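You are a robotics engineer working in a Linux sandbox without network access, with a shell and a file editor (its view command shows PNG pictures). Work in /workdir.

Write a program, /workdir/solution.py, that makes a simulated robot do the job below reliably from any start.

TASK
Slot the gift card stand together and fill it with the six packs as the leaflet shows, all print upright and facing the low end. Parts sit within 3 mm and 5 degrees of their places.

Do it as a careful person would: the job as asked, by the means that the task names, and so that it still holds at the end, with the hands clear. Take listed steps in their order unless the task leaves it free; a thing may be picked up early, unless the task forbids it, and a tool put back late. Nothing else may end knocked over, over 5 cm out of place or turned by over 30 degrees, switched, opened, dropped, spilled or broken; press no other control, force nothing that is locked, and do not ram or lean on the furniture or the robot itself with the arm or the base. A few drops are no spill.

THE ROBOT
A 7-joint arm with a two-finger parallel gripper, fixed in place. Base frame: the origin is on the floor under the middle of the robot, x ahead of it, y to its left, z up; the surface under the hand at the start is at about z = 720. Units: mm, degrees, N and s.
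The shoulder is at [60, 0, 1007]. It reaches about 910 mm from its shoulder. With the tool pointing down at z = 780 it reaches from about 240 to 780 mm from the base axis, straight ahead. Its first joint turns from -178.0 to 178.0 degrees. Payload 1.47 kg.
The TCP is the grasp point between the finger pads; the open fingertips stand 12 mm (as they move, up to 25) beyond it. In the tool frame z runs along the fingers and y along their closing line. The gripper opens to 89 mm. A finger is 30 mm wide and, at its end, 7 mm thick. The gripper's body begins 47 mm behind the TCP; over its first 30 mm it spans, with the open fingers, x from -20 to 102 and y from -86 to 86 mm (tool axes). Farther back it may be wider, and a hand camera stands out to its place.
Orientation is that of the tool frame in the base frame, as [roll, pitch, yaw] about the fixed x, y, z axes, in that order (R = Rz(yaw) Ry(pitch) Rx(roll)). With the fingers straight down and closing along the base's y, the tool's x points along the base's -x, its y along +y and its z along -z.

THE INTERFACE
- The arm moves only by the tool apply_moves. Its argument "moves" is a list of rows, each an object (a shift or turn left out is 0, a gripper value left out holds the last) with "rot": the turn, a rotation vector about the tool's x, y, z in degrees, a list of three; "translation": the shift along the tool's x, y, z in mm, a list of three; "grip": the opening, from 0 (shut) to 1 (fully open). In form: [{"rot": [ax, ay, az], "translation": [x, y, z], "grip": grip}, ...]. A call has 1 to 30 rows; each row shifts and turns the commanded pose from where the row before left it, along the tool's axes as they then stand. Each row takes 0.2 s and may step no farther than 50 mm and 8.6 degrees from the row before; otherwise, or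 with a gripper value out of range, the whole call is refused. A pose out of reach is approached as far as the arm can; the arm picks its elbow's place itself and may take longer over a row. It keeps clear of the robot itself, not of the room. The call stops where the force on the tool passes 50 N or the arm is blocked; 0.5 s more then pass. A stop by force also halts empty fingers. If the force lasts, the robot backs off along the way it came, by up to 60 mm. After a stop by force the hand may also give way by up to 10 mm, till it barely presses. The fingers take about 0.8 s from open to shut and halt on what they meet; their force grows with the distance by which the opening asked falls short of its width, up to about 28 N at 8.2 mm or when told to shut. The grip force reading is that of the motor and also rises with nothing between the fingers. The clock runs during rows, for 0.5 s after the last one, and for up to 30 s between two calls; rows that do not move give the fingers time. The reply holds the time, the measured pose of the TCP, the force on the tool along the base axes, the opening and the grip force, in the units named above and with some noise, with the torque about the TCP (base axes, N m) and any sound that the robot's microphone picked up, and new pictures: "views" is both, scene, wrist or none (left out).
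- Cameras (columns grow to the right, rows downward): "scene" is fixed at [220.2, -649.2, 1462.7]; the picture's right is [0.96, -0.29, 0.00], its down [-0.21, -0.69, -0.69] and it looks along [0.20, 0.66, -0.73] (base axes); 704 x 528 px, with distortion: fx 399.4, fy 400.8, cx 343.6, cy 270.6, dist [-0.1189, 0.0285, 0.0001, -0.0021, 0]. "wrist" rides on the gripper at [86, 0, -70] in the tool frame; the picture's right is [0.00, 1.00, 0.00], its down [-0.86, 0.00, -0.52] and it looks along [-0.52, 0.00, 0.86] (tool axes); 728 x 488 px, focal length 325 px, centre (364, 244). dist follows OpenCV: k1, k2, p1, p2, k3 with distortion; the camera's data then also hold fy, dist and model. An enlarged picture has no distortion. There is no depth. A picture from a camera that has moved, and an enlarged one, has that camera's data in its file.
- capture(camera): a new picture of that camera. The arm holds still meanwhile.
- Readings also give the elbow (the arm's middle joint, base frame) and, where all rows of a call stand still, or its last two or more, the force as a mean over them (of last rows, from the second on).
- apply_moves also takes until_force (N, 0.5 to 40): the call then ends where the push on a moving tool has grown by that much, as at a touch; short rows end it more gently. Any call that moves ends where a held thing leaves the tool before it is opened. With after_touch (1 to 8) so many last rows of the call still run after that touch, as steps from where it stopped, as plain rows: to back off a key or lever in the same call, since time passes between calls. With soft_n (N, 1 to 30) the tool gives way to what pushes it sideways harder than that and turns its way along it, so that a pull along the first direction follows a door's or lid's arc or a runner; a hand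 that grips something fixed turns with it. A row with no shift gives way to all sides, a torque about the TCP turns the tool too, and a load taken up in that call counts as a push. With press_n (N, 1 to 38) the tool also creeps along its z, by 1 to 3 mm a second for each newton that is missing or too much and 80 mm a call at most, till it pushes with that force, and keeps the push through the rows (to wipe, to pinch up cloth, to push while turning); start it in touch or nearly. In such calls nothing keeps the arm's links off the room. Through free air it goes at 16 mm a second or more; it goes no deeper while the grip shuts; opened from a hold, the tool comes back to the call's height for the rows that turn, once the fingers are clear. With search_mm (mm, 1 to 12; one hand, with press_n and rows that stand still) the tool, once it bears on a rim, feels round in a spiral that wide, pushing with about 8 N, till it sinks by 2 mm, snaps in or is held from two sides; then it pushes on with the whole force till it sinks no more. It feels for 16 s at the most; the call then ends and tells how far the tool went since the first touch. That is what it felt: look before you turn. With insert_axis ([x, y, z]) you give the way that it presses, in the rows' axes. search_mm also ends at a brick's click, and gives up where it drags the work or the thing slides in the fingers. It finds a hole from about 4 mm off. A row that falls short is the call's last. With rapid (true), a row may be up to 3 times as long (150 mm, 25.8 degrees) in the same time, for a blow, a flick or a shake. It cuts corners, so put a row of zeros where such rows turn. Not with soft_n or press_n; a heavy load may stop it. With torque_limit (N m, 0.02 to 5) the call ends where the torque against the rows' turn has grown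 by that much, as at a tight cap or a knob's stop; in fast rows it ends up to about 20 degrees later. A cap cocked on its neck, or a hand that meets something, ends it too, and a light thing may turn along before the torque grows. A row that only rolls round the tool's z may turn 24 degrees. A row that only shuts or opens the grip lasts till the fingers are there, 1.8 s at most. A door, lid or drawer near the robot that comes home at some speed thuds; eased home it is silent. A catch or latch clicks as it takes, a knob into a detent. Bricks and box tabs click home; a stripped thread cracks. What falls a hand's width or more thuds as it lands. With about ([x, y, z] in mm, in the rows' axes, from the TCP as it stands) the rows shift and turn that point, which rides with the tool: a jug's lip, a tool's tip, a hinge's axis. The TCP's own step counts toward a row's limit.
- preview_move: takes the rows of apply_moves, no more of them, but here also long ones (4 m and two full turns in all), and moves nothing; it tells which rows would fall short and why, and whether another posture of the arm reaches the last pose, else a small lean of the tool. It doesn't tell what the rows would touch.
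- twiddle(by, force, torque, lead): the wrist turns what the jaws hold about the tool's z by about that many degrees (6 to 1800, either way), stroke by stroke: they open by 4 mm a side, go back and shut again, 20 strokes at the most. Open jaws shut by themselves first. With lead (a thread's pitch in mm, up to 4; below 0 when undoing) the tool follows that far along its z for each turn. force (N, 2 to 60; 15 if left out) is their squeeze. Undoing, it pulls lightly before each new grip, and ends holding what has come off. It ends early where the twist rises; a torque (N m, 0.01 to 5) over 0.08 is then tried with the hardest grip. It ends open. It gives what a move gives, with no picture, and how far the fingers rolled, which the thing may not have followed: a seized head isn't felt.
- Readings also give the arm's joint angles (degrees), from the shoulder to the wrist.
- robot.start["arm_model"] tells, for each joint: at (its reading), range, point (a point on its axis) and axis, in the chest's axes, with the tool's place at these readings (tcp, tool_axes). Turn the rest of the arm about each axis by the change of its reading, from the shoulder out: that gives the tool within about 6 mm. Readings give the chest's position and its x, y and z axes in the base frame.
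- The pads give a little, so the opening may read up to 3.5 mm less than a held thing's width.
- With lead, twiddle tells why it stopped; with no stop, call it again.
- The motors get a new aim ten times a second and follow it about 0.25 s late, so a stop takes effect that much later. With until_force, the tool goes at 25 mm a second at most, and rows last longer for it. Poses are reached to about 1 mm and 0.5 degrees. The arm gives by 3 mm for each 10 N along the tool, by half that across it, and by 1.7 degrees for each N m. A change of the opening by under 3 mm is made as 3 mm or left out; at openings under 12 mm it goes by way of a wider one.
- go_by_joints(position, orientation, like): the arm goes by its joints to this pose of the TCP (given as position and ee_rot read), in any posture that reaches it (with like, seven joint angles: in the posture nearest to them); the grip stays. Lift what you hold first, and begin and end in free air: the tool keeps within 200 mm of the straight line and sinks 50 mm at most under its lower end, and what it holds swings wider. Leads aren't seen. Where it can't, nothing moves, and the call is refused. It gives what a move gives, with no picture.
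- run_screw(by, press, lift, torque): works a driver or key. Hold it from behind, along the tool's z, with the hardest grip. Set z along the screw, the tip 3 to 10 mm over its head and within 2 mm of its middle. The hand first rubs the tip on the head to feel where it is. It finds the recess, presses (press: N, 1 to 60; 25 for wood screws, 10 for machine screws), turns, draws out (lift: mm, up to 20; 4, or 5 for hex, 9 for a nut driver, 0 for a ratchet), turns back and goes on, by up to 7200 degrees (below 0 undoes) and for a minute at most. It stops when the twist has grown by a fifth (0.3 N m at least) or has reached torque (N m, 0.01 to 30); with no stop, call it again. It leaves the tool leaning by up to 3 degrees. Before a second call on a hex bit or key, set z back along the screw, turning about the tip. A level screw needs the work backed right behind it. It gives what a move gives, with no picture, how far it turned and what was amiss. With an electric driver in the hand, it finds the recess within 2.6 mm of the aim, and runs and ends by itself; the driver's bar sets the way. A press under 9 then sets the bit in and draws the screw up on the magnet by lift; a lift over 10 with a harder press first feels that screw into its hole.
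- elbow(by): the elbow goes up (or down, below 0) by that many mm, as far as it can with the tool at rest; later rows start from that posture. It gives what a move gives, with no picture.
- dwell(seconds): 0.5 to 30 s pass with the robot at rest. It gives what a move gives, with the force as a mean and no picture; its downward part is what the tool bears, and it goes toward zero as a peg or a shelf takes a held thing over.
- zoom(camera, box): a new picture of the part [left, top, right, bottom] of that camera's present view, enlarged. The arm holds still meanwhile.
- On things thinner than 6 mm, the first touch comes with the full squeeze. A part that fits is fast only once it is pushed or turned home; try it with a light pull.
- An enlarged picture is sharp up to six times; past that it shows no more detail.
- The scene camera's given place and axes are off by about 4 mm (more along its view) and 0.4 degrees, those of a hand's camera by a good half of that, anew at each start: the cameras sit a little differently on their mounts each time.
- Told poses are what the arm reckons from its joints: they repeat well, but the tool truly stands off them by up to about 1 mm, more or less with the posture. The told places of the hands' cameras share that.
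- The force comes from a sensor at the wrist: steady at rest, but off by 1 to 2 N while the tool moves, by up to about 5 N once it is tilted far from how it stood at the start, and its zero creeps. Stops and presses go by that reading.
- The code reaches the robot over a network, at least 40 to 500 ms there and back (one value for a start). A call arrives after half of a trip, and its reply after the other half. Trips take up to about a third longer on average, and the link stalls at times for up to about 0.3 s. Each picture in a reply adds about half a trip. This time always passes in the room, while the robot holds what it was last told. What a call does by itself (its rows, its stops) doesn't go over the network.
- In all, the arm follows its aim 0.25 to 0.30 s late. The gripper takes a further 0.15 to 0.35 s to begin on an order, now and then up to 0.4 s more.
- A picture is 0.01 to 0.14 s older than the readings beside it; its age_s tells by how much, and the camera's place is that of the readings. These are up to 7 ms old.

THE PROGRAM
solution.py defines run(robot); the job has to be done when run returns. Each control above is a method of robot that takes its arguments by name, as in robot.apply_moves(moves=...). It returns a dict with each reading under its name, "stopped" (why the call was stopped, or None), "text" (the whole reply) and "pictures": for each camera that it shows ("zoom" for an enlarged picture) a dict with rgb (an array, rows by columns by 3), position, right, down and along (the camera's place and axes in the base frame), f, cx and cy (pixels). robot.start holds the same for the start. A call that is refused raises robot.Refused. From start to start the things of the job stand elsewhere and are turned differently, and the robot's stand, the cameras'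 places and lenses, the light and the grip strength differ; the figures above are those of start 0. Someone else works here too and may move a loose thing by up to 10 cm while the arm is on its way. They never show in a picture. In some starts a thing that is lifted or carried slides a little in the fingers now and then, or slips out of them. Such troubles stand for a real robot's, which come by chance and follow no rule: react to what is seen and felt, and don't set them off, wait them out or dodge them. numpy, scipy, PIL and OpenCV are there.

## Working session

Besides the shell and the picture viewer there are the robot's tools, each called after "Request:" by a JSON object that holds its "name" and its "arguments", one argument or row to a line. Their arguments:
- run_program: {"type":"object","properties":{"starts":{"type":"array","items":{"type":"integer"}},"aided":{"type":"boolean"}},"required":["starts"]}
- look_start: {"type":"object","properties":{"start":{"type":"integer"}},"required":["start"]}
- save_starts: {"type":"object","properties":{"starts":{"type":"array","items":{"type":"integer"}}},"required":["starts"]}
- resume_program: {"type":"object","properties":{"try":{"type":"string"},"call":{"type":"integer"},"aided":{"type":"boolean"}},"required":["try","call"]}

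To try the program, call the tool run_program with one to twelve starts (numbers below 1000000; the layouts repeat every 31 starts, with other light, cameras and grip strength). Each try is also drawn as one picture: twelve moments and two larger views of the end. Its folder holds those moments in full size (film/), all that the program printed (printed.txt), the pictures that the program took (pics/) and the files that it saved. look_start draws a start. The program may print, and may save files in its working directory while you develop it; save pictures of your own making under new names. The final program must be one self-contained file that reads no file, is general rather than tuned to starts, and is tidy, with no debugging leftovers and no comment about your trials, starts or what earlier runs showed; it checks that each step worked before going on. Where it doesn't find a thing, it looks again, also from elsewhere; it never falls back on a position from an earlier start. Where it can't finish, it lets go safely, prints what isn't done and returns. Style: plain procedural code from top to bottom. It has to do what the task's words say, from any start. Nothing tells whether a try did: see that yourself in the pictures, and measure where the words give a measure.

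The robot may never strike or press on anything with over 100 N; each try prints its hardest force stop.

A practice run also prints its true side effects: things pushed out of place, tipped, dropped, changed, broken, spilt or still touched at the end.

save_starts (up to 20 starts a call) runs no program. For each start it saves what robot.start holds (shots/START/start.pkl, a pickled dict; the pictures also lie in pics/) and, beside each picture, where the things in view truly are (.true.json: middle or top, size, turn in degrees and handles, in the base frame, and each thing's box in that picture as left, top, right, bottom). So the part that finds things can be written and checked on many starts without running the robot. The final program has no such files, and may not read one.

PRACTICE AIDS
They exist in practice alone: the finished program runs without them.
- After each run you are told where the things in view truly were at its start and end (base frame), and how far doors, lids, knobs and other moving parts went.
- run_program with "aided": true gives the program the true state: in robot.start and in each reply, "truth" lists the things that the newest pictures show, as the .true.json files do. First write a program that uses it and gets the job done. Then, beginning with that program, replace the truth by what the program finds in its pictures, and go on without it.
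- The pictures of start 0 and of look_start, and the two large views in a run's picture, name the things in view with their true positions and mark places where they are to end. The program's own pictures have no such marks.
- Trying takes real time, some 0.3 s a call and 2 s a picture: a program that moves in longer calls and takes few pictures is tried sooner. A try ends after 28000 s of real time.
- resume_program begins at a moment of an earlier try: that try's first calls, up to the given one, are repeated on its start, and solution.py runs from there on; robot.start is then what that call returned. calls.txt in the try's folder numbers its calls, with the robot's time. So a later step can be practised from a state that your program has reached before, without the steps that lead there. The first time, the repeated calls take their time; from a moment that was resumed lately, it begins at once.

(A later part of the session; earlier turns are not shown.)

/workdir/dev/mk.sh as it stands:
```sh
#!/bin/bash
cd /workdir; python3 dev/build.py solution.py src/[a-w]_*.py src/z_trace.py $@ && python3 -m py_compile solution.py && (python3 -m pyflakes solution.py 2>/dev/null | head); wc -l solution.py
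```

```bash
cd /workdir; cat src/f_survey.py src/g_track.py
```

```text
# ---------------------------------------------------------------- looking round

# Two rounds of views: the spot on the board, and the side and the pitch from which to look at it.
ROUNDS = ([(200, -40, 35, 28), (-120, 60, 40, 28), (-330, 40, 40, 28),
           (-330, 40, -40, 28), (-120, 60, -40, 28), (200, -40, -35, 28)],
          [(330, 60, 0, 10), (60, -120, -70, 20), (60, 160, -70, 20), (-150, 170, 0, 10),
           (-400, -80, 0, 10), (-380, 160, 70, 20), (-180, -120, 70, 20)])


def view_pose(target, azimuth, pitch, distance):
    """The tool pose whose camera sees the target clear of the fingers, looking that way and that far from plumb."""
    pose = rot_z(azimuth) @ rot_y(203 - pitch)
    ray = apply(rot_z(azimuth) @ rot_y(-pitch), (0, 0, -distance))
    pose[:3, 3] = target - ray - pose[:3, :3] @ CAMERA[:3, 3]
    return pose


def look_at(target, side, pitch, distance):
    """Points the camera at the target, as nearly as it can from that many degrees beside the robot's line to it."""
    azimuth = heading(target - state.shoulder) + side
    changes = sorted(product(range(-60, 61, 15), (0, -10, 10, 20), (0, 60, 140)),
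                     key=lambda change: abs(change[0]) + 1.5 * abs(change[1]) + change[2] / 3)
    poses = [view_pose(target, azimuth + turn, pitch + lean, distance + back) for turn, lean, back in changes]
    joints, reached = inverse(poses)
    others = obstacles()
    for pose, angles in zip(np.array(poses)[reached], joints[reached]):
        if abs(angles[6]) < 168 and room_along([pose], [angles], state.opening, others, state.held) > 25:
            if travel(pose):
                return True
    return False


def views_of(point, sides, pitch=28, distance=400, points=None):
    return [picture(points) for side in sides if look_at(point, side, pitch, distance)]


def find_kit():
    """Looks down from high up until the board shows, and puts board, base and panels into the world."""
    world["table"] = block("room", box(2000, 2000, (0, TABLE + 280)), np.eye(4))
    views, clarity = [], 0
    slide(raised(state.tool, max(0, 1120 - state.tool[2, 3])), 30)
    for azimuth in (-10, 40, -55, 85, 15):
        goal = view_pose(apply(shift(*state.shoulder[:2], 0) @ rot_z(azimuth), (560, 0, TABLE)), azimuth - 25, 20, 640)
        if not swing(inverse(goal)[0][0]):
            travel(goal)
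        views.append(picture())
        if len(views) > 1:
            balance_white(views)
            clarity, pose = find_board(views)
            trace("board", clarity)
            if clarity > 0.35:
                break
    if clarity < 0.2:
        return False
    centre = pose[:3, 3]
    view = min(views, key=lambda v: norm(project(v, apply(inv(eye(v)), centre)) - v.size * (0.5, 0.35)))
    base = world["base"] = stand_base()
    fits = []
    for turn in (0, 180):
        base.pose = pose @ rot_z(turn) @ shift(0, 0, 16)
        fits.append((locate(base, [view], (30, 30, 0, 0, 0, 5)), base.pose, pose @ rot_z(turn)))
    trace("base", [round(fit[0], 2) for fit in fits])
    _, base.pose, pose = max(fits, key=lambda fit: fit[0])
    world["board"] = kit_board()
    world["board"].pose = pose
    world["table"].boxes = box(2000, 2000, (TABLE - 100, TABLE))[None]
    world["unseen"] = block("room", box(700, 400, (0, 165)), pose)
    world["behind"] = block("room", box(700, (200, 700), (0, 270)), pose)
    return True


def calibrate():
    """Finds how the camera sits on its mount from pictures of the base from several sides."""
    base = world["base"]
    views, seen = [], []
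    for side, pitch in ((-70, 22), (-20, 45), (110, 20), (60, 38), (20, 12)):
        if look_at(apply(base.pose, (0, 0, 20)), side, pitch, 290):
            view = picture(apply(base.pose, corners_of(base) * 1.25))
            if locate(base, [view], (24, 24, 8, 0, 0, 3)) > 0.55 or find_base([view]):
                views.append(view)
                seen.append(inv(eye(view)) @ base.pose)
    if len(views) < 3:
        return False
    points = corners_of(base)

    def misfit(values):
        mount, pose = frames(values.reshape(2, 6))
        errors = [apply(view.told @ mount @ local, points) - apply(base.pose @ pose, points)
                  for view, local in zip(views, seen)]
        return np.r_[np.ravel(errors), values[:6] / (4, 4, 6, 0.3, 0.3, 0.3)]

    state.mount, pose = frames(least_squares(misfit, np.zeros(12), loss="cauchy", f_scale=2).x.reshape(2, 6))
    base.pose = levelled(base.pose @ pose)
    refine([base], views, (3, 3, 3, 0.05, 0.05, 1), (4, 3, 2, 2), (3, 3, 3, 0.4, 0.4, 0.4))
    trace("mount", state.mount[:3, 3].round(1), turn_of(state.mount).round(2), len(views), support(base, views))
    return support(base, views) > 0.55


def levelled(pose):
    return shift(*pose[:3, 3]) @ rot_z(heading(pose[:2, 0]))


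def find_base(views):
    """Searches widely for a base that is no longer where it was."""
    base = world["base"]
    before = base.pose
    if locate(base, views[:2], (110, 110, 0, 0, 0, 35), (1, 1, 2, 0.3, 0.3, 1), 60000) > 0.55:
        return True
    base.pose = before
    return False


def overview(spots=ROUNDS[0]):
    """Pictures of the whole board and the table round it."""
    return [view for u, v, side, pitch in spots
            for view in views_of(apply(world["board"].pose, (u, v, 20)), [side], pitch, 420)]


def survey():
    """Finds the board exactly, and the panels, the leaflet and the packs."""
    board, base = world["board"], world["base"]
    board.pose[2, 3] = base.pose[2, 3] - 16
    views = overview()
    for name in RACK:
        world[name] = (side_panel() if "side" in name else cross_panel("header", 152, 40) if name == "header"
                       else cross_panel("front", 36, 12) if name == "front" else cross_panel("divider", 64, 40))
    kit = kit_as_delivered()
    fits = []
    for kit.pose in (board.pose, base.pose @ shift(0, 0, -16)):
        fits.append((locate(kit, views, (35, 25, 0, 0, 0, 2.5), (1, 1, 0, 0, 0, 0.3), 12000), kit.pose))
    trace("kit", [round(float(fit[0]), 2) for fit in fits])
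    board.pose = max(fits, key=lambda fit: fit[0])[1]
    for name in RACK:
        world[name].pose = board.pose @ rack_place(name)
    for name in RACK:
        locate(world[name], views, (4, 1, 0, 0, 0, 0), (1, 0.5, 0, 0.3, 0, 0.3))
    del world["unseen"]
    sheet = world["leaflet"] = leaflet()
    sheet.pose = board.pose @ shift(-200, 260, -4)
    if locate(sheet, views[1:5], (160, 80, 0, 0, 0, 20), (1, 1, 1, 0.5, 0.1, 0.5), 40000) > 0.45:
        world["behind"].boxes[0, 0, 1] = 330
    else:
        del world["leaflet"]
    trace("leaflet", support(sheet, views), (inv(board.pose) @ sheet.pose)[:3, 3].round(), turn_of(inv(board.pose) @ sheet.pose).round(1))
    for name in PACKS:
        world[name] = block("pack", box(29, 9, 42.5))
    find_packs(PACKS, views)


def find_packs(names, views):
    """Finds those of the packs anew that the pictures do not show where they were."""
    for name in names:
        item = world[name]
        if item.pose is not None and locate(item, views, (3, 3, 2, 2, 2, 3)) < 0.55:
            item.pose = None
    for name in names:
        item = world[name]
        if item.pose is None:
            item.placed = item.label_seen = False
            clarity = find_by_colour(name, views)
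            if clarity < 0.4:
                item.pose = None
            trace("  found", name, clarity, item.pose is not None and off(name, world["board"].pose))
    for name in names:
        if world[name].pose is not None and not world[name].label_seen:
            read_print(name, views)


# ---------------------------------------------------------------- keeping track

def place_of(name):
    """Where the part belongs; a plain panel may stand there either way round."""
    item, place = world[name], world["base"].pose @ PLACES[name]
    plain = item.kind in ("divider", "front") and item.pose is not None
    return place @ rot_z(180) if plain and item.pose[:3, 0] @ place[:3, 0] < 0 else place


def misplacement(name):
    """The way from the part's middle to where that belongs."""
    middle = corners_of(world[name]).mean(0)
    return apply(place_of(name), middle) - apply(world[name].pose, middle)


def in_place(name, within=3):
    item = world[name]
    return item.placed and norm(misplacement(name)) < within and norm(turn_of(inv(place_of(name)) @ item.pose)) < 4.5


def check_base(views):
    """Measures the base again and carries the parts that stand in it along. False where it is not seen."""
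    base = world["base"]
    before = base.pose
    for ranges in ((10, 10, 0, 0, 0, 3), (3, 3, 0, 0, 0, 1)):
        clarity = locate(base, views, ranges, (1, 1, 0.3, 0.02, 0.02, 0.3), 20000)
    trace("  base", clarity, moved(before, base.pose))
    if clarity < 0.5:
        base.pose = before
        if not find_base(views):
            return False
        trace("  BASE MOVED", moved(before, base.pose))
    for item in world.values():
        if item.placed:
            item.pose = base.pose @ inv(before) @ item.pose
    return True


def refind_base():
    """Looks for the base from farther off."""
    centre = apply(world["base"].pose, (0, 0, 30))
    return any(check_base(views_of(centre, sides, 30, 400)) for sides in ((0, 45), (-45, 90)))


def refind(name):
    """Looks all over for a part that is not where it was taken to be, and for the packs that it may have knocked."""
    item = world[name]
    item.placed = False
    views, last = [], item.pose
    if last is not None:
        spot = np.r_[last[:2, 3], TABLE + 40]
        item.pose = None
        slide(raised(state.tool, max(0, TABLE + 220 - state.tool[2, 3])), 20, until_force=10)
        world["unseen"] = block("room", box(170, 170, (0, 130)), shift(*spot))
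        views = views_of(spot, (-50, 0, 50), 28, 380)
        del world["unseen"]
    for spots in ROUNDS:
        views += overview(spots)
        check_base(views)
        if item.kind != "pack":
            find_panel(name, last, views)
        find_packs([pack for pack in PACKS if not world[pack].placed], views)
        if item.pose is not None:
            break
    item.placed = item.pose is not None and norm(misplacement(name)) < 12
    return item.pose is not None


def find_panel(name, last, views):
    """Looks for a panel in its holder, in the stand and where it last was, and else by its colour."""
    item = world[name]
    fits = []
    poses = [pose for pose in (world["board"].pose @ rack_place(name), place_of(name), last) if pose is not None]
    for item.pose, ranges in product(poses, ((20, 18, 0, 0, 0, 4), (20, 4, 20, 10, 6, 3))):
        locate(item, views, ranges, budget=30000)
        fits.append((support(item, views), item.pose))
    if max(fit[0] for fit in fits) < 0.6:
        item.pose = None
        fits.append((find_by_colour(name, views) - 0.1, item.pose))
    clarity, item.pose = max(fits, key=lambda fit: fit[0])
    trace("  found", name, [round(float(fit[0]), 2) for fit in fits], off(name, world["board"].pose))
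    if clarity < 0.4:
        item.pose = None


def measure(name, views):
    """Measures a part that was put into the stand. Returns how clearly it shows."""
    item = world[name]
    item.pose = place_of(name)
    if item.kind == "pack":
        clarity = locate(item, views, (2, 3, 0, 6, 0, 0), (2, 2, 0.1, 0.5, 0.1, 1))
    else:
        clarity = locate(item, views, (2, 1, 0, 12, 0, 0) if item.kind == "side" else (4, 0, 6, 0, 3, 0))
    trace("  placed", name, clarity, off(name, place_of(name)))
    return clarity


def check_stand(names):
    """Looks at the stand from the front and measures the named parts; what is unclear, from a second side too."""
    base, views, clarities = world["base"], [], {}
    names = [name for name in names if world[name].placed]
    facing = wrap(heading(base.pose[:2, 1]) - heading(base.pose[:3, 3] - state.shoulder))
    for side in sorted((facing - 35, facing + 35), key=lambda side: -side * state.reading["joint angles"][6]):
        outline = apply(base.pose, list(product((-100, 100), (-70, 70), (-16, 180))))
        views += views_of(outline.mean(0), [side], 45, 290, outline)
        if views and (check_base(views) or refind_base()):
            clarities = {name: measure(name, views) for name in names}
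            if all(clarities[name] > 0.5 and in_place(name) for name in names):
                return
    for name in names:
        if clarities.get(name, 0) < 0.4:
            refind(name)


# ---------------------------------------------------------------- checking the hold

def first_break(view, starts, way, length):
    """How many pixels along the way from each start the colour first changes sharply; NaN where it does not."""
    offsets = np.arange(-1, length, 0.25)
    pixels = starts[:, None] + offsets[:, None] * way
    colour = sum(read(view.image, pixels + side * way[::-1] * (1, -1)) for side in (-1.5, 0, 1.5))
    steps = norm(colour[:, 8:] - colour[:, :-8], axis=2) / colour[:, :1].mean(2).clip(1)
    steps, offsets = steps * in_picture(view, pixels[:, 4:-4], 3), offsets[4:-4]
    near = steps * (abs(offsets - offsets[(steps > 0.1).argmax(1), None] - 1.5) < 2.5)
    weights = np.maximum(0, near - 0.7 * near.max(1, keepdims=True)) + 1e-12
    return np.where(steps.max(1) > 0.1, weights @ offsets / weights.sum(1), np.nan)


def rim_points(item, view, spots):
    """Where a held panel's rim lies on the sight lines through these spots of its own frame, going by its width."""
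    to_camera = inv(eye(view)) @ item.pose
    seen = apply(to_camera, np.vstack([spots + (0, y, 0) for y in (-1, 0, 1)]))
    assumed = 4 * view.f / seen[:, 2]
    width = sum(first_break(view, project(view, seen), np.array([way, 0]), 1.3 * assumed.max()) for way in (1, -1))
    ratio = assumed / np.maximum(1, width - 0.65)
    return apply(inv(to_camera), seen * ratio[:, None])[(ratio > 0.5) & (ratio < 1.8)]


def in_plane(item, change):
    """A panel's pose after a shift along it, one up it and a turn in its plane."""
    return nudged(item, np.array([[change[0], 0, change[1], 0, change[2], 0]]))[0]


def rim_end(item, view, start, end):
    """A function that tells by how many pixels a pose puts the rim's end beyond the one seen; 0 if none is seen."""
    first, last = project(view, apply(inv(eye(view)) @ item.pose, [start, end]))
    way = (last - first) / norm(last - first)
    length = first_break(view, first[None], way, 300)[0]
    return lambda pose: np.nan_to_num((project(view, apply(inv(eye(view)) @ pose, end)) - first) @ way - length)


def follow_droop(item, view):
    """Follows a low panel, which shows only its top edge, by that edge's width at two places and by where it ends."""
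    top, side = item.boxes[:, 1, 2].max(), np.sign(item.pivot[0])
    spots = np.array([(side * x, 0, top) for x in range(34, -51, -1)])
    seen = max(20, in_picture(view, project(view, apply(inv(eye(view)) @ item.pose, spots)), 10).sum())
    rims = [rim_points(item, picture(apply(item.pose, part)), part) for part in (spots[:20], spots[seen - 20:seen])]
    overshoot = rim_end(item, view, (-20 * side, 0, top), (-90 * side, 0, top))

    def misfit(change, by_end):
        pose = in_plane(item, (0, *change))
        rises = [np.median(apply(inv(pose) @ item.pose, rim)[:, 2]) - top - 0.7 if len(rim) > 15 else 0 for rim in rims]
        return np.r_[by_end * overshoot(pose), rises, change] / (1.5, 0.7, 1.5, 8, 8)

    change = least_squares(misfit, np.zeros(2), args=[False]).x
    trace("  droop", [len(rim) for rim in rims], misfit(np.zeros(2), True)[:3] * (1.5, 0.7, 1.5), change, misfit(change, True)[0])
    if abs(misfit(change, True)[0]) < 12:
        change = least_squares(misfit, change, args=[True]).x
    trace("  drooped", change)
    if abs(change[0]) > 2 or abs(change[1]) > 1:
        item.pose = in_plane(item, (0, *change))


def follow_header(item, views, by_foot):
    """Follows the header, which is seen edge on, by the width of its rim and by where that ends below."""
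    lens = apply(inv(item.pose), eye(views[0])[:3, 3])
    side = np.sign(lens[0])
    angles = np.arange(heading((abs(lens[0]) - 90, lens[2] - 152)) - 8, 64)
    spots = lens * (1, 0, 1) - 90 * np.c_[side * cos(angles), 0 * angles, sin(angles)]
    rim = np.vstack([rim_points(item, view, spots) for view in views])
    overshoot = rim_end(item, views[0], (90 * side, 0, 70), (90 * side, 0, 0))

    def misfit(change):
        pose = in_plane(item, change)
        local = apply(inv(pose) @ item.pose, rim)
        outside = np.maximum(side * local[:, 0] - 90, local[:, 2] - 152)
        return np.r_[outside, change / 20, np.full(30 * by_foot, overshoot(pose) / 3)]

    change = least_squares(misfit, least_squares(misfit, np.zeros(3), loss="soft_l1").x, loss="cauchy").x
    trace("  rim", len(rim), change, np.mean(abs(misfit(change)) < 1.5))
    item.pose = in_plane(item, change)


def follow_slide(item, views, sliding):
    """Follows a side panel or a pack by its edges, with wider searches unless it plainly sits as it did."""
    before, corners = item.pose, corners_of(item)
    fits = [(0.35, before)]
    for sinking, way, turn in ((0, 6, 6), (12, 17, 0), (12, 17, 9), (6, 14, 25)):
        item.pose = raised(before, -sinking)
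        if not sinking:
            locate(item, views, ~sliding * (2, 2, 2, 1, 1, 1), np.zeros(6))
        ranges = sliding * np.r_[way if item.kind == "pack" else way / 2, way, way, turn, turn, turn]
        locate(item, views, ranges + ~sliding * np.repeat((2 * bool(sinking), 0), 3), ~sliding * 0.35, 60000)
        locate(item, views, ~sliding * (1, 1, 1, 0.7, 0.7, 0.7), sliding * 0.5)
        fits.append((support(item, views, sliding * 8) + 0.03 * (not sinking), item.pose))
        trace("  hold", fits[-1][0], moved(before @ shift(*item.pivot), item.pose @ shift(*item.pivot)))
        if fits[-1][0] > 0.66 and abs(apply(inv(before) @ item.pose, corners) - corners).max() < 3:
            break
    item.pose = max(fits, key=lambda fit: fit[0])[1]


def check_hold():
    """Measures how the held thing sits in the fingers. Returns the picture, or None where the thing is gone."""
    item, size = state.held, state.whole_view.size
    if slipped():
        return None
    views = [picture()]
    if item.kind in ("side", "header"):
        views += [enlarged(size * (0.5, row), size / 4) for row in (0.25, 0.75)]
    across = abs(item.in_hand[1, :3]) > 0.7
    sideways = np.r_[across, ~across] * (2, 2, 2, 1, 1, 1)
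    if item.kind == "header":
        for by_foot in (False, True):
            follow_header(item, views[1:], by_foot)
            locate(item, views, sideways, np.zeros(6))
    elif item.kind in ("divider", "front"):
        locate(item, views, sideways, np.zeros(6))
        follow_droop(item, views[0])
    else:
        follow_slide(item, views, sideways == 0)
    item.in_hand = inv(state.tool) @ item.pose
    return views[0]
```

```bash
cd /workdir; cat src/h_plan.py src/i_move.py
```

```text
# ---------------------------------------------------------------- choosing holds

def grasp(x, z, tilt, width, camera_turn=0, axes=np.eye(4), roll=0, spare=16):
    """A hold with the fingertips at x, z of the given axes that leans towards +x by tilt.

    A hand that comes rolled sideways reaches farther, and the thing lines up with the fingers as they close.
    """
    tip = axes @ shift(x, 0, z) @ rot_y(180 + tilt) @ rot_z(camera_turn)
    rolled = tip @ shift(0, 0, -width / 2 * abs(sin(roll))) @ rot_x(roll)
    return SimpleNamespace(pose=backed(tip, tip_length(width)), taking=backed(rolled, tip_length(width)),
                           width=width, opening=min(89, width + spare))


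def end_hold(top, tilt, turn):
    """A hold on the end of a low panel that covers as much of its height as the side panel and the board allow."""
    z = max(2, top - 38) + 16 * sin(tilt)
    return grasp(78 + min(16 * sin(tilt), top - 8 - z) * cos(tilt) / sin(tilt), z, tilt, 4, 0, rot_z(turn))


def final_holds(name):
    """Holds that leave room for the hand in the stand, best first."""
    item = world[name]
    top = item.boxes[:, 1, 2].max()
    if item.kind == "pack":
        return [grasp(16 * cos(tilt) - 7, top - 24, tilt, 58, 180, rot_z(-90), spare=8 if item.placed else 16)
                for tilt in (20, 28, 12, 36, 45, 4)]
    if item.kind == "side":
        return [grasp(30, 78, tilt, 4) for tilt in (0, -10, -20)]
    if item.kind == "header":
        return [grasp(x, top - 36, tilt, 4, 180, rot_z(turn))
                for x, tilt in ((38, 15), (38, 25), (30, 11), (0, 18), (-10, 21)) for turn in (0, 180)]
    return [end_hold(top, tilt, turn) for tilt in (64, 56, 48, 40, 30) for turn in (0, 180)]


def other_holds(width, spare, depths, rolls):
    """Holds from all round a pack, across its thickness and across its width or its length."""
    axes, half = (rot_z(-90), 42.5) if width == 58 else (rot_y(90) @ rot_z(-90), 29)
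    holds = []
    for tilt, camera_turn in product(range(-165, 181, 15), (180, 0)):
        x, z = np.clip([1.5 * sin(tilt), 1.5 * cos(tilt)], -1, 1)
        holds.append(grasp(12 * x, 19 * z, tilt, 18, camera_turn, spare=spare))
        shares = (0, 0.5, -0.5, 0.75, -0.75)[:1 + 2 * len(depths)]
        for share, depth, roll in product(shares, depths, rolls) if abs(z) < 0.5 else product([0], depths, [0]):
            across = np.sign(x) * (16 * abs(cos(tilt)) + 9 - depth) * (abs(x) > 0.5)
            if depth - width * abs(sin(roll)) > 3.5:
                holds.append(grasp(across, (half - 23.5) * z + share * half, tilt, width, camera_turn, axes, roll, spare))
    return holds


def entry(name):
    """How far above its place a part is clear of what it goes into."""
    return {"side": 14, "header": 64, "divider": 64, "front": 36, "pack": 44}[world[name].kind]


def waiting_pose(name, goal):
    """Where a part waits before it goes in: above its place and towards the low end."""
    away = -16 * world["base"].pose[:3, 1] * (world[name].kind not in ("side", "header"))
    return shift(*away) @ raised(goal, entry(name) + 14)


def room_to_hold(tool, hold, others):
    """The room that the hand has to come to this pose, close and lift, or to do the same backwards."""
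    if tool[2, 2] > -cos(66):
        return -np.inf
    room = min(gap_between(solids(tool, hand_boxes(opening)), others) for opening in (hold.width, hold.opening))
    poses = [backed(tool, 55), backed(tool, 25), tool, raised(tool, 35)]
    return min(room, clearance(poses, hold.opening, others)) if room > 0.8 else room


def room_to_fit(name, goal, hold, others):
    tool = backed(goal @ hold.pose, 4 if world[name].kind in ("divider", "front") else 0)
    poses = [waiting_pose(name, tool), raised(tool, entry(name)), tool, backed(tool, 45)]
    return clearance(poses, hold.width + (4 if world[name].kind == "pack" else 10), others)


def is_new(name, tool):
    """Whether this tool pose has not yet been tried in vain on the part."""
    return all(norm((tool - tried)[:3, 3]) > 3 or norm(turn_of(inv(tried) @ tool)) > 3 for tried in world[name].tried)


def plan_fit(name, pose, others, at_stand, margins=(3, 0.8)):
    """The hold and the goal that take the part from this pose straight into its place, or None."""
    place = world["base"].pose @ PLACES[name]
    goals = [place, place @ rot_z(180)] if world[name].kind in ("divider", "front") else [place]
    for margin, hold, goal in product(margins, final_holds(name), goals):
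        if (is_new(name, pose @ hold.taking) and room_to_hold(pose @ hold.taking, hold, others) > margin
                and room_to_fit(name, goal, hold, at_stand) > 0.8):
            return hold, goal
    return None


def resting_poses(name, shunned):
    """Poses in which a pack can stand or lie on the board, away from the shunned points, the handiest first."""
    others, standing = obstacles([name]), obstacles([name, "board"])
    ranked, spots = [], []
    for u, v in product(range(-340, 341, 20), range(-120, 121, 20)):
        pose = world["board"].pose @ shift(u, v, 0)
        if abs(u) > 170 and gap_between(solids(pose, box(36, 36, (2, 90))[None]), others) > 0.5:
            room = gap_between(solids(pose, box(70, 70, (2, 90))[None]), standing)
            room -= sum(max(0, 180 - norm(pose[:2, 3] - point[:2])) for point in shunned)
            ranked.append((abs(norm(pose[:2, 3] - state.shoulder[:2]) - 470) - 4 * room, pose))
    for _, pose in sorted(ranked, key=lambda entry: entry[0]):
        if all(norm((pose - spot)[:3, 3]) > 60 for spot in spots):
            spots.append(pose)
    rests = [shift(0, 0, 42.5), shift(0, 0, 9) @ rot_z(180) @ rot_x(-90), shift(0, 0, 9) @ rot_x(90)]
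    yaws = sorted(range(-150, 181, 30), key=abs)
    poses = [spot @ rot_z(yaw) @ rest for rest, spot, yaw in product(rests, spots[:8], yaws)]
    return [pose for pose in poses if gap_between(solids(raised(pose, 5), world[name].boxes), others) > 4.5]


def usable_holds(name, pose, others, tight=True):
    """The holds that can take a pack at this pose, roomy and upright ones first; tight ones if there are no others."""
    families = [(58, 16, [16], [0]), (58, 9, [16, 12, 8], [0, 7, -7, 12, -12]), (85, 4, [16, 12, 8], [0, 7, -7])]
    for family in families if tight else families[:1]:
        rooms = [(room_to_hold(pose @ hold.taking, hold, others), hold) for hold in other_holds(*family)]
        rooms.sort(key=lambda entry: 4 * (pose @ entry[1].pose)[2, 2] - min(entry[0], 3))
        holds = [hold for room, hold in rooms if room > 0.8 and is_new(name, pose @ hold.taking)]
        if holds:
            return holds[:60]
    return []


def built(without):
    """The obstacles as they will be once the stand is built, with some extra room round its panels."""
    walls = [solids(place_of(panel), world[panel].boxes + [[-5], [5]]) for panel in PANELS]
    return joined(walls + [obstacles(PANELS + tuple(without))])


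def plan_aside(name, shunned=(), anywhere=False):
    """The hold and the resting pose that begin the shortest chain of moves which takes a pack into its place.

    Where there is no such chain, it gives None or, if told so, any move into the open.
    """
    others, later, at_stand = obstacles([name]), built([name]), obstacles(PANELS + (name,))
    rests, unused = resting_poses(name, shunned), other_holds(58, 16, [16], [0])
    carried = [(hold, None) for hold in usable_holds(name, world[name].pose, others)]
    any_move = None

    def suits(hold, rest):
        return room_to_hold(rest @ hold.pose, hold, others) > 1 and is_new(name, rest @ hold.pose)

    for _ in range(3):
        reached, left = [], []
        for rest in rests:
            move = next((first or (hold, rest) for hold, first in carried if suits(hold, rest)), None)
            if move and plan_fit(name, rest, later, at_stand, [3]):
                return move
            any_move = any_move or move
            (reached if move else left).append((rest, move))
        others, rests = later, [rest for rest, _ in left]
        firsts = [next((move for rest, move in reached if suits(hold, rest)), None) for hold in unused]
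        carried = [(hold, first) for hold, first in zip(unused, firsts) if first]
        unused = [hold for hold, first in zip(unused, firsts) if not first]
    return any_move if anywhere else None


def in_the_way(name):
    """The loose packs that keep the hand from the part or from its place, the likeliest first."""
    item = world[name]
    loose = [other for other in PACKS if other != name and not world[other].placed and world[other].pose is not None]
    loose.sort(key=lambda other: min(norm((world[other].pose - pose)[:3, 3]) for pose in (item.pose, place_of(name))))

    def ways_without(names):
        others = obstacles([name] + names)
        if item.kind != "pack":
            return bool(plan_fit(name, item.pose, others, others))
        fitting = [hold for hold in final_holds(name) if room_to_fit(name, place_of(name), hold, others) > 0.8]
        taking = usable_holds(name, item.pose, others, False)
        return len(fitting) + len(taking) + bool(taking or usable_holds(name, item.pose, others))

    ways = ways_without([])
    singly = [other for other in loose[:3] if ways_without([other]) > ways]
    return singly or (loose[:3] if ways_without(loose) > ways else [])
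# ---------------------------------------------------------------- taking and placing

def take_hold(item, width):
    """Closes on the thing; from then on it moves with the tool. False where the fingers found something else."""
    set_opening(max(0, width - 7))
    state.opening = width
    trace("  gripped", state.reading["grip_width"], state.reading["gripper_force"])
    if not width - 3.6 < state.reading["grip_width"] < width + 2.5:
        return False
    in_hand = inv(state.tool) @ item.pose
    closing = in_hand[1, :3] * (abs(in_hand[1, :3]) == abs(in_hand[1, :3]).max())
    square = np.cross(in_hand[:3, :3] @ closing / norm(closing), (0, 1, 0))
    pads = np.array([0, 0, tip_length(width) - 12])
    item.in_hand = shift(*pads) @ frame(turn=np.degrees(square)) @ shift(*-pads) @ in_hand
    item.in_hand[1, 3] -= apply(item.in_hand, corners_of(item).mean(0))[1]
    item.pivot = apply(inv(item.in_hand), pads)
    item.pose = state.tool @ item.in_hand
    item.placed = False
    state.held = item
    return True


def let_go():
    """Opens a little and draws the fingers out."""
    if state.held:
        state.held.pivot = np.zeros(3)
    state.held = None
    set_opening(min(89, state.opening + 10))
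    trace("  released", forces())
    slide(backed(state.tool, 45), 5)


def take(name, hold):
    """Comes to the part and grips it. False where it was not there or is turned otherwise than planned."""
    item = world[name]
    leaning = item.placed and item.kind == "side"
    set_opening(min(89, hold.opening + (12 + 4 * norm(misplacement(name)) if leaning else 0)))
    if not travel(backed(item.pose @ hold.taking, 55)):
        item.tried.append(item.pose @ hold.taking)
        return False
    before = item.pose
    views = [picture()]
    ranges = (5, 5, 3, 3, 3, 4) if item.kind == "pack" else (1.5, 2.5, 0, 2, 0, 1)
    clarity = locate(item, views, ranges, (0.7, 0.7, 0.3, 0.3, 0.1, 0.3))
    trace("  standoff", clarity, moved(before, item.pose))
    if clarity < 0.5:
        item.pose = before
        slide(backed(state.tool, 40))
        refind(name)
        return False
    if item.kind == "pack":
        read_print(name, views)
    if norm(turn_of(inv(before) @ item.pose)) > 45:
        return False
    goal = (place_of(name) if leaning else item.pose) @ hold.taking
    slide(backed(goal, 40))
    if not slide(goal, 3, until_force=5) or not take_hold(item, hold.width):
        trace("  PICK FAILED", err(goal), forces())
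        item.tried.append(item.pose @ hold.taking)
        let_go()
        refind(name)
        return False
    item.taken_from = item.pose
    return True


def set_down(goal):
    """Stands the held thing at the goal and lets go. Where it lands on a holder's rim, it tries a little to the side."""
    item = state.held
    if slipped():
        return False
    item.tried.append(goal @ inv(item.in_hand))
    if not travel(raised(goal, 30) @ inv(item.in_hand)) or not check_hold():
        return False
    height = 22
    for side in (0, 0.6, -0.6, 1.2, -1.2, 2, -2):
        down = goal @ shift(0, side, 0) @ inv(item.in_hand)
        slide(raised(down, height), 5, until_force=4)
        slide(raised(down, -1), 1.7, until_force=4)
        trace("  set down", err(goal @ inv(item.in_hand)), forces())
        if slipped():
            return False
        height = item.pose[2, 3] - goal[2, 3] + 6
        if height < 13:
            let_go()
            item.pose = goal
            return True
        slide(raised(state.tool, 6))
    return False


def come_over_stand(name, local):
    """Brings the held part to its waiting pose, after a look from above the stand's top."""
    item, base = state.held, world["base"]
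    for _ in range(3):
        waiting = waiting_pose(name, base.pose @ local)
        top = max(apply(part.pose, corners_of(part))[:, 2].max() for part in world.values() if part.placed or part is base)
        rise = top + 12 - apply(waiting, corners_of(item))[:, 2].min()
        if not any(travel(raised(waiting, max(0, height)) @ inv(item.in_hand)) for height in (rise, rise / 2, 0)):
            return False
        view, before = check_hold(), base.pose
        if not view or not (check_base([view]) or refind_base()):
            return False
        if norm(base.pose[:3, 3] - before[:3, 3]) < 8:
            return travel(waiting_pose(name, base.pose @ local) @ inv(item.in_hand))
    return False


def notch_offset(local, sides=PANELS[:2]):
    """How far the side panels' notches for a cross panel stand off their places, in the base's frame."""
    notch = (local[1, 3], 0, local[2, 3] + 48)
    return np.mean([apply(inv(world["base"].pose) @ world[side].pose, notch) - apply(PLACES[side], notch)
                    for side in sides], 0)[:2]


def slots_meet(poses):
    """Lowers the header step by step. False at the first load, before that can push a side panel over."""
    loads = []
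    for pose in poses:
        slide(pose)
        loads.append(np.array([state.reading["contact_force"][2], state.tool[:3, 1] @ state.reading["ft_torque"] / 0.07]))
        if norm(loads[-1] - loads[0]) > 1.6:
            trace("  RIM", len(loads), loads[-1] - loads[0])
            return False
    return True


def straighten(side, local):
    """Sets a leaning side panel upright with a slot of the header for a fork; the header's other end stays outside."""
    lean = notch_offset(local, [side])

    def tool_at(height, x, y):
        return world["base"].pose @ shift(2 * PLACES[side][0, 3] + x, y, height) @ local @ inv(state.held.in_hand)

    trace("  FORK", side, lean)
    if travel(tool_at(72, *lean)):
        if slide(tool_at(45, *lean), 2.3, until_force=6) and slots_meet([tool_at(h, *lean) for h in np.arange(45, 32, -1.5)]):
            slide(tool_at(33, 0, lean[1]), 0.7, until_force=4)
            trace("  forked", err(tool_at(33, 0, lean[1])), forces())
        slide(raised(state.aim, 40), 3)


def ready_to_sink(name, local):
    """Checks the hold and the base, and for the header that the side panels, which nothing braces yet, stand upright."""
    for _ in range(5):
        view = check_hold()
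        if not view or not check_base([view]):
            return False
        sides = PANELS[:2] if name == "header" else ()
        if not all(measure(side, [view]) > 0.3 for side in sides):
            return False
        leaning = [side for side in sides if abs(notch_offset(local, [side])[0]) > 2.5]
        if not leaning:
            return True
        straighten(leaning[0], local)
        if not come_over_stand(name, local):
            break
    return False


def sink(name, goal):
    """Lowers the held part from above its place, and feels for the way in where it lands on a rim."""
    item, axes = state.held, world["base"].pose[:3, :3]
    ahead = -1.2 if item.kind == "divider" else 0

    def tool_at(height, x=0, y=0):
        return shift(*axes @ (x, y, height)) @ goal @ inv(item.in_hand)

    def height():
        return item.pose[2, 3] - goal[2, 3]

    slide(tool_at(entry(name) + 12, 0, ahead), 5, until_force=6)
    slide(tool_at(entry(name) + 2, 0, ahead), 5, until_force=6)
    trace("  hover", err(tool_at(entry(name) + 2, 0, ahead)), forces())
    for x in {"side": [0], "pack": [0], "header": [0, 2.5, -2.5]}.get(item.kind, [0, 3, -3, 6, -6]):
        if x:
            slide(raised(state.aim, 5), 2.5)
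            slide(tool_at(height(), x, ahead), 2.5, until_force=6)
        if item.kind == "header" and not (slide(tool_at(45, x), 2.3, until_force=6)
                                          and slots_meet([tool_at(h, x) for h in np.arange(45, 34, -1.5)])):
            continue
        if not ahead or slide(tool_at(22, x, ahead), 2.2, until_force=6):
            low = tool_at(min(17, height()), x)
            follow(between(state.aim, low, 2.3) + between(low, tool_at(0.3, x), 2.3), until_force=6)
        trace("  down", x, err(tool_at(0)), forces())
        if item.kind == "side" and height() > 3 and not slipped():
            note(state.robot.apply_moves(moves=[{}] * 3, press_n=8, search_mm=4, insert_axis=(-state.tool[2, :3]).tolist()))
            trace("  searched", err(tool_at(0)), forces())
        if slipped() or height() < entry(name) / 2 - 9:
            return


def insert(name, goal):
    """Lowers the held part into its place and lets go."""
    item, base = state.held, world["base"]
    local = inv(base.pose) @ goal
    if not come_over_stand(name, local):
        return False
    for offset in ((0, 0), (0, 0), (1.5, -1.2), (-1.5, 1.2)):
        if not ready_to_sink(name, local):
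            return False
        aim = np.add(offset, (0, 0) if item.kind == "side" else (0, 1) if item.kind == "pack" else notch_offset(local))
        sink(name, base.pose @ shift(*aim, 0) @ local)
        if not check_hold():
            return False
        above = (apply(item.pose, corners_of(item)) - apply(base.pose @ local, corners_of(item)))[:, 2].max()
        trace("  above", above)
        if above < {"side": 4, "front": 9, "pack": 12}.get(item.kind, 22):
            let_go()
            item.placed = True
            return True
        slide(raised(state.aim, entry(name) + 14 - item.pose[2, 3] + (base.pose @ local)[2, 3]), 3)
    return False


def regrip(name, hold):
    """Stands a panel on the board beside its holder and grips it anew. The fingers stay round it, so it cannot fall."""
    item = state.held
    goal = world["board"].pose @ shift(-23 if item.kind in ("side", "header") else 23, 0, 0) @ rack_place(name)
    if travel(raised(goal, 30) @ inv(item.in_hand)) and check_hold():
        slide(raised(goal, -5) @ inv(item.in_hand), 1.7, until_force=4)
        trace("  REGRIP", err(goal @ inv(item.in_hand)), forces())
        set_opening(12)
        slide(goal @ hold.taking, 2, until_force=4)
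        item.in_hand = inv(state.tool) @ goal
        take_hold(item, hold.width)
        slide(raised(state.tool, 35), 5)


def carry(name, hold, put):
    """Takes the part to where put leaves it. Failing that, it puts it back, or looks for it where it has slipped out."""
    item = world[name]
    height = entry(name) + 12 if item.placed else 35
    if not take(name, hold):
        return False
    slide(raised(state.tool, height), 5)
    for attempt in range(3):
        if put():
            return True
        if attempt == 0 and item.kind != "pack":
            regrip(name, hold)
        elif set_down(item.taken_from):
            break
    else:
        trace("  LOST", name, forces())
        if not slipped():
            slide(raised(state.tool, TABLE - state.tool[2, 3]), 5, until_force=3)
        let_go()
    refind(name)
    return False


def nudge(name, hold):
    """Shifts a part that sits off centre in the stand; the header takes leaning side panels along."""
    item, way = world[name], misplacement(name)
    item.nudges += 1
    trace("NUDGE", name, way)
    if take(name, hold):
        slide(shift(*way[:2], 0.5) @ state.tool, 0.7, until_force=6)
        let_go()
        item.placed = True
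```

```bash
cd /workdir; cat src/j_run.py src/z_trace.py; cat dev/build.py; cat dev/p1.py
```

```text
# ---------------------------------------------------------------- the job

def move_aside(name, plan):
    """Tries to move a pack as planned. False where there is no plan."""
    trace("ASIDE", name, plan and held_as(world[name].pose, plan[0]), plan and moved(world["board"].pose, plan[1]))
    if plan:
        carry(name, plan[0], lambda: set_down(plan[1]))
    return bool(plan)


def make_way(name):
    """Moves the pack itself to where it can be taken better, or else one that is in the part's way."""
    item = world[name]
    if item.kind == "pack" and move_aside(name, plan_aside(name)):
        return True
    for other in in_the_way(name):
        if move_aside(other, plan_aside(other, [item.pose[:3, 3], world[other].pose[:3, 3]], True)):
            return True
    return item.kind == "pack" and not item.placed and len(item.tried) < 8 and move_aside(name, plan_aside(name, (), True))


def work_on(name):
    """Takes one step towards getting the part into its place. False where there is none to take."""
    item = world[name]
    if item.pose is None:
        return refind(name) or refind(name)
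    others = obstacles([name])
    plan = plan_fit(name, item.pose, others, others)
    trace("PART", name, plan and held_as(item.pose, plan[0]))
    if not plan:
        return make_way(name)
    if item.kind in ("header", "pack") and in_place(name, 7):
        nudge(name, plan[0])
    elif not carry(name, plan[0], lambda: insert(name, plan[1])):
        return True
    check_stand([name] if item.kind == "pack" else {name, *PANELS[:3]})
    return True


def next_part(hopeless):
    """The first part that is not yet in the stand, or not well enough."""
    for name in PANELS + PACKS:
        item = world[name]
        if item.kind in ("header", "pack"):
            within = 2 if item.nudges < 3 else 7
        else:
            within = 7 if world["header"].placed else 3
        if name not in hopeless and not in_place(name, within):
            return name
    return None


def run(robot):
    state.robot, state.arm, state.held, state.opening = robot, robot.start["arm_model"], None, 89
    state.chest = shift(*robot.start["chest position"])
    state.shoulder = apply(state.chest, state.arm["point"][0])
    state.mount, state.grey = np.eye(4), np.zeros(3, np.float32)
    world.clear()
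    note(robot.start)
    state.whole_view = make_view(robot.start["pictures"]["wrist"], state.tool, 89)
    if not (find_kit() and calibrate()):
        print("Not done: the stand's base was not found.")
        return
    survey()
    for name in PACKS * 2:
        if world[name].pose is not None and not usable_holds(name, world[name].pose, built(PACKS), False):
            make_way(name)
    hopeless = []
    for _ in range(60):
        if not next_part(hopeless):
            check_stand(PANELS + PACKS)
        name = next_part(hopeless)
        if name and not work_on(name):
            hopeless.append(name)
        if not name or name in hopeless and not world[name].placed:
            break
    slide(raised(state.tool, max(0, TABLE + 300 - state.tool[2, 3])), 20, until_force=10)
    missing = [name for name in PANELS + PACKS if not in_place(name)]
    print("Not in place: " + ", ".join(missing) if missing else "The stand is built and filled.")


import pickle, copy, time as _time
_log = []; _ABORT = 1100
def trace(*a):
    def f(x):
        if isinstance(x, (float, np.floating)): return f"{x:.2f}"
        if isinstance(x, np.ndarray): return "[" + " ".join(f"{v:g}" for v in x.ravel().round(2)) + "]"
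        return str(x)
    _log.append(f"{state.reading['t']:6.1f} #{_count[0]} " + " ".join(f(x) for x in a))
def off(name, ref):
    T = inv(ref) @ world[name].pose
    return f"{T[:3,3].round(1).tolist()} {turn_of(T).round(1).tolist()}"
def moved(a, b):
    T = inv(a) @ b
    return f"{T[:3,3].round(1).tolist()} {turn_of(T).round(1).tolist()}"
def held_as(pose, hold):
    t = pose @ hold.pose
    return f"w{hold.width} z{hold.pose[:3,2].round(2).tolist()} cam{hold.pose[:3,0].round(1).tolist()} plumb{np.degrees(np.arccos(-t[2,2])):.0f}"
def err(goal):
    B = world['base'].pose[:3, :3]
    return f"e{(B.T @ (state.tool[:3,3] - goal[:3,3])).round(1).tolist()} r{(B.T @ turn_of(state.tool @ inv(goal))).round(1).tolist()}"
def forces():
    r = state.reading; B = world['base'].pose[:3, :3]
    return f"F{(B.T @ r.get('mean force', r['contact_force'])).round(1).tolist()} T{(B.T @ r['ft_torque']).round(2).tolist()} w{r['grip_width']} {'STOP' if r['stopped'] else ''}"
_count = [0]; _shots = {}; _spent = {}; _calls = []
class _Wrap:
    def __init__(s, r): s._r = r; s.start = r.start; s.Refused = r.Refused
    def __getattr__(s, n):
        def call(**k):
            t0 = _time.time(); out = getattr(s._r, n)(**k); _count[0] += 1; _spent[n] = _spent.get(n, 0) + _time.time() - t0
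            if n != 'zoom':
                _calls.append(dict(n=_count[0], name=n, args=k, joints=out.get('joint angles'), at=out.get('position'), rot=out.get('ee_rot'), t=out.get('t'), text=out['text'][:600], held=state.held is not None))
                if _ABORT and out.get('joint angles') and (out['joint angles'][5] < -50 or _count[0] > _ABORT): raise SystemError('abort')
            if n == 'zoom':
                _shots[_count[0]] = dict(tool=state.tool.copy(), mount=state.mount.copy(), grey=state.grey, width=state.reading['grip_width'], truth=out.get('truth'),
                    world={a: dict(vars(b)) for a, b in copy.deepcopy(world).items()}, held=[a for a, b in world.items() if b is state.held])
            elif out.get('stopped') or 'reach' in out['text'] or 'sound' in out['text'] or 'heard' in out['text']:
                _log.append(f"       #{_count[0]} {n}: " + ' | '.join(l for l in out['text'].split('\n') if not l.startswith(('t:','position','ee_rot','contact','mean f','ft_','grip','joint','elbow:','chest')))[:150])
            return out
        return call
_run = run
def run(robot):
    t = _time.time()
    try:
        _run(_Wrap(robot))
    except Exception:
        import traceback; _log.append(traceback.format_exc()); print('CRASH')
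    open('log.txt', 'w').write('\n'.join(_log) + '\n'); pickle.dump(_shots, open('shots.pkl', 'wb')); pickle.dump((robot.start['arm_model'], _calls), open('calls.pkl', 'wb'))
    print('real', round(_time.time() - t), {a: round(b) for a, b in _spent.items()})
import sys
# build.py out part1 part2 ...
out=sys.argv[1]
open(out,'w').write(''.join(open(f).read() for f in sys.argv[2:]).rstrip()+'\n')
"""which hold is planned for the low panels at each recorded start"""
from off import *
import re
for d in sorted(glob.glob('../runs/02[5-8]_*')):
    run=os.path.basename(d); out=[]; ks=nums(run)
    for l in open(d+'/log.txt'):
        m=re.search(r'#(\d+) PART (back divider|front divider|front) w4 z\[(.*?),.*plumb(\d+)',l)
        if m and not any(m[2]+':' in o and o.startswith(m[2]+':') for o in out):
            n=int(m[1]); restore(run,[k for k in ks if k>n][0]); state.held=None; name=m[2]
            world[name].pose=world['board'].pose@rack_place(name); world[name].tried=[]
            others=obstacles([name]); p=plan_fit(name,world[name].pose,others,others)
            if p:
                t=world[name].pose@p[0].pose
                out.append(f"{name}: {m[4]}{'+' if float(m[3])<0 else '-'}->{np.degrees(np.arccos(-t[2,2])):.0f}{'+' if p[0].pose[0,2]<0 else '-'} ({room_to_hold(t,p[0],others):.1f},{room_to_fit(name,p[1],p[0],others):.1f})")
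            else: out.append(name+': NONE')
    print(run,' | '.join(out))
```

```bash
cd /workdir; bash dev/mk.sh; cd dev; cat off.py; time python3 p1.py
```

```text
1815 solution.py
import sys,glob,json,pickle,time,numpy as np,cv2,os
sys.path.insert(0,'/workdir/dev')
import util
ns={}
for f in sorted(glob.glob('/workdir/src/[a-w]_*.py')): exec(compile(open(f).read(),f,'exec'),ns)
ns['trace']=lambda *a:print(*a); ns['off']=lambda n,r:desc(inv(r)@world[n].pose)
exec('import pickle'+open('/workdir/src/z_trace.py').read().split('_count = [0]')[0].split('import pickle')[1].replace('def trace','def _trace'),ns)
globals().update({k:v for k,v in ns.items() if not k.startswith('__')})
def init(n=0):
    st=pickle.load(open(f'/workdir/shots/{n}/start.pkl','rb'))
    state.arm=st['arm_model']; state.held=None; state.opening=89; state.mount=np.eye(4); state.grey=np.zeros(3)
    state.chest=shift(*st['chest position']); state.shoulder=apply(state.chest,state.arm['point'][0]); world.clear(); return st
def loadview(f,opening=89):
    c=util.load(f); told=np.eye(4); told[:3]=np.c_[c['right'],c['down'],c['along'],c['position']]
    v=make_view(c,told@inv(CAMERA),opening); v.rgb=c['rgb']; v.name=os.path.basename(f); return v
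def draw(v,items=None,k=1.0):
    im=cv2.resize(np.ascontiguousarray(v.rgb[:,:,::-1]),None,fx=k,fy=k,interpolation=cv2.INTER_CUBIC)
    for it in items or [t for t in world.values() if t.pose is not None and len(t.edges)]:
        P,N=edge_samples(v,it)
        if len(P):
            for x,y in project(v,apply(inv(eye(v))@it.pose,P))*k: cv2.circle(im,(int(x),int(y)),1 if k>=1.5 else 0,(0,255,255) if it.kind!='pack' else (255,255,255),-1)
    return im
def show(ims,cols=2,out='/workdir/dev/a.png',rot=True):
    h=max(i.shape[0] for i in ims);w=max(i.shape[1] for i in ims)
    M=np.zeros(((len(ims)+cols-1)//cols*h,cols*w,3),np.uint8)
    for k,i in enumerate(ims): M[k//cols*h:k//cols*h+i.shape[0],k%cols*w:k%cols*w+i.shape[1]]=i[::-1,::-1] if rot else i
    cv2.imwrite(out,M)
def desc(T): return np.r_[T[:3,3],turn_of(T)].round(2).tolist()
def ortho(v,pose,xr,yr,s):
    X,Y=np.meshgrid(np.arange(xr[0],xr[1],1/s),np.arange(yr[1],yr[0],-1/s))
    return read(np.ascontiguousarray(v.rgb[:,:,::-1]),project(v,apply(inv(eye(v))@pose,np.dstack([X,Y,0*X]))))
_cache={}
def restore(run,num):
    """state as it was when call num (a zoom) was taken"""
    d=min(glob.glob(f'/workdir/runs/{run}*'),key=len)
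    if d not in _cache: _cache[d]=(pickle.load(open(d+'/shots.pkl','rb')),sorted(glob.glob(d+'/pics/*zoom.png'),key=lambda f:int(os.path.basename(f).split('_')[0])))
    shots,fs=_cache[d]; keys=sorted(shots); sh=shots[num]; f=fs[keys.index(num)]
    if not hasattr(state,'arm'): init(int(d.split('start')[1])%31)
    import copy
    world.clear(); world.update({k:SimpleNamespace(**copy.deepcopy(v)) for k,v in sh['world'].items()})
    state.mount=sh['mount'].copy(); state.tool=sh['tool']; state.grey=sh['grey']; state.held=world[sh['held'][0]] if sh['held'] else None
    state.reading={'grip_width':sh['width'],'t':0}; state.opening=sh['width']
    c=util.load(f); v=make_view(c,sh['tool'],max(0,sh['width'])); v.rgb=c['rgb']; v.truth=sh['truth']; v.name=os.path.basename(f); return v
def nums(run): 
    d=min(glob.glob(f'/workdir/runs/{run}*'),key=len); return sorted(pickle.load(open(d+'/shots.pkl','rb')))
025_start15 back divider: 55+->64+ (21.1,2.5) | front divider: 62+->56+ (21.2,3.4) | front: 62+->64+ (1.8,1.9)
025_start16 back divider: 62+->64+ (19.3,2.3) | front divider: 62+->64+ (19.4,1.7) | front: 62+->64+ (1.8,1.3)
025_start17 back divider: 62+->64+ (20.2,2.4) | front divider: 62+->64+ (20.4,3.8) | front: 62+->64+ (1.8,2.2)
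025_start19 back divider: 62+->64+ (19.8,2.0) | front divider: 62+->64+ (19.9,1.8) | front: 62+->64+ (1.8,1.7)
025_start21 back divider: 62+->64+ (19.5,2.8) | front divider: 62+->64+ (19.8,2.6) | front: 62+->64+ (1.8,2.2)
025_start22 back divider: 62+->64+ (19.9,2.0) | front divider: 62+->56+ (20.0,2.5) | front: 62+->64+ (1.8,2.1)
025_start25 back divider: 62+->64+ (18.7,2.8) | front divider: 62+->64+ (18.8,2.1) | front: 55+->64+ (0.9,1.9)
025_start26 back divider: 62+->56+ (19.2,2.4) | front divider: 62+->64+ (20.3,2.2) | front: 62+->64+ (1.8,2.0)
025_start27 back divider: 62+->64+ (19.4,2.8) | front divider: 62+->64+ (19.7,2.5) | front: 62+->64+ (1.8,2.3)
025_start28 back divider: 62+->64+ (20.0,3.0) | front divider: 62+->56+ (20.2,2.7) | front: 62+->64+ (1.8,2.1)
025_start30 back divider: 62+->64+ (19.5,2.7) | front divider: 62+->64+ (19.7,2.1) | front: 62+->64+ (1.8,1.5)
026_start17 back divider: 62+->64+ (19.1,2.7) | front divider: 62+->64+ (19.1,3.6) | front: 62+->64+ (0.9,1.7)
026_start30 back divider: 62+->64+ (18.6,2.6) | front divider: 62+->64+ (19.0,1.9) | front: 62+->64+ (1.8,1.8)
026_start31 back divider: 62+->64+ (19.1,2.4) | front divider: 62+->56+ (19.1,2.5) | front: 62+->64+ (1.8,2.9)
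026_start34 back divider: 62+->64+ (19.2,2.7) | front divider: 62+->64+ (19.4,2.2) | front: 62+->64+ (1.8,1.5)
026_start36 back divider: 62+->64+ (18.9,2.5) | front divider: 62+->64+ (19.0,2.0) | front: 40+->64+ (0.9,1.6)
026_start38 back divider: 62+->64+ (18.9,2.1) | front divider: 62+->64+ (19.5,2.4) | front: 62+->64+ (1.8,2.3)
026_start47 back divider: 62+->64+ (19.0,2.4) | front divider: 62+->64+ (19.2,1.9) | front: 62+->64+ (1.8,1.7)
026_start49 back divider: 62+->64+ (19.1,2.3) | front divider: 62+->64+ (19.3,2.0) | front: 62+->64+ (1.8,1.9)
026_start51 back divider: 62+->64+ (19.0,2.2) | front divider: 62+->64+ (19.2,1.5) | front: 62+->64+ (1.8,2.3)
026_start52 
027_start52 back divider: 62+->64+ (19.0,2.6) | front divider: 62+->64+ (19.4,3.4) | front: 62+->64+ (1.8,2.3)
027_start62 back divider: 62+->64+ (18.8,3.1) | front divider: 62+->56+ (18.9,2.2) | front: 62+->64+ (1.8,2.7)
027_start65 back divider: 62+->64+ (19.1,2.9) | front divider: 62+->64+ (19.5,2.8) | front: 62+->64+ (1.8,2.6)
027_start67 back divider: 62+->64+ (19.0,2.9) | front divider: 62+->64+ (19.2,2.3) | front: 40+->64+ (0.9,2.4)
027_start69 back divider: 62+->64+ (19.2,2.5) | front divider: 62+->64+ (19.5,1.9) | front: 62+->64+ (1.8,2.0)
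027_start72 back divider: 62+->64+ (19.1,1.7) | front divider: 48+->40+ (19.5,1.9) | front: 40+->30+ (1.6,2.0)
027_start75 back divider: 62+->64+ (18.8,2.6) | front divider: 62+->64+ (18.8,3.1) | front: 62+->64+ (1.8,2.6)
027_start80 back divider: 62+->64+ (19.1,2.2) | front divider: 62+->64+ (19.2,2.8) | front: 62+->64+ (0.9,2.3)
027_start82 
027_start88 back divider: 62+->56+ (19.0,2.6) | front divider: 62+->64+ (19.4,1.8) | front: 62+->64+ (1.8,2.0)
028_start17 back divider: 62+->64+ (19.2,2.2) | front divider: 62+->64+ (19.1,2.7) | front: 62+->64+ (0.9,2.4)
028_start23 back divider: 62+->64+ (19.0,2.6) | front divider: 55+->56+ (19.2,2.1) | front: 62+->64+ (1.8,2.1)
028_start52 back divider: 62+->64+ (18.9,2.0) | front divider: 62+->64+ (19.3,3.0) | front: 62+->64+ (1.8,2.5)
028_start69 back divider: 62+->64+ (18.8,2.2) | front divider: 62+->64+ (19.0,2.5) | front: 62+->64+ (1.8,2.3)
028_start72 back divider: 62+->64+ (19.2,2.0) | front divider: 48+->40+ (19.6,2.8) | front: 40+->40+ (1.7,2.6)
028_start82 back divider: 62+->64+ (18.8,2.1) | front divider: 62+->64+ (18.9,1.6) | front: 62+->64+ (1.8,2.8)
real	0m15.674s
user	0m15.480s
sys	0m0.339s
```

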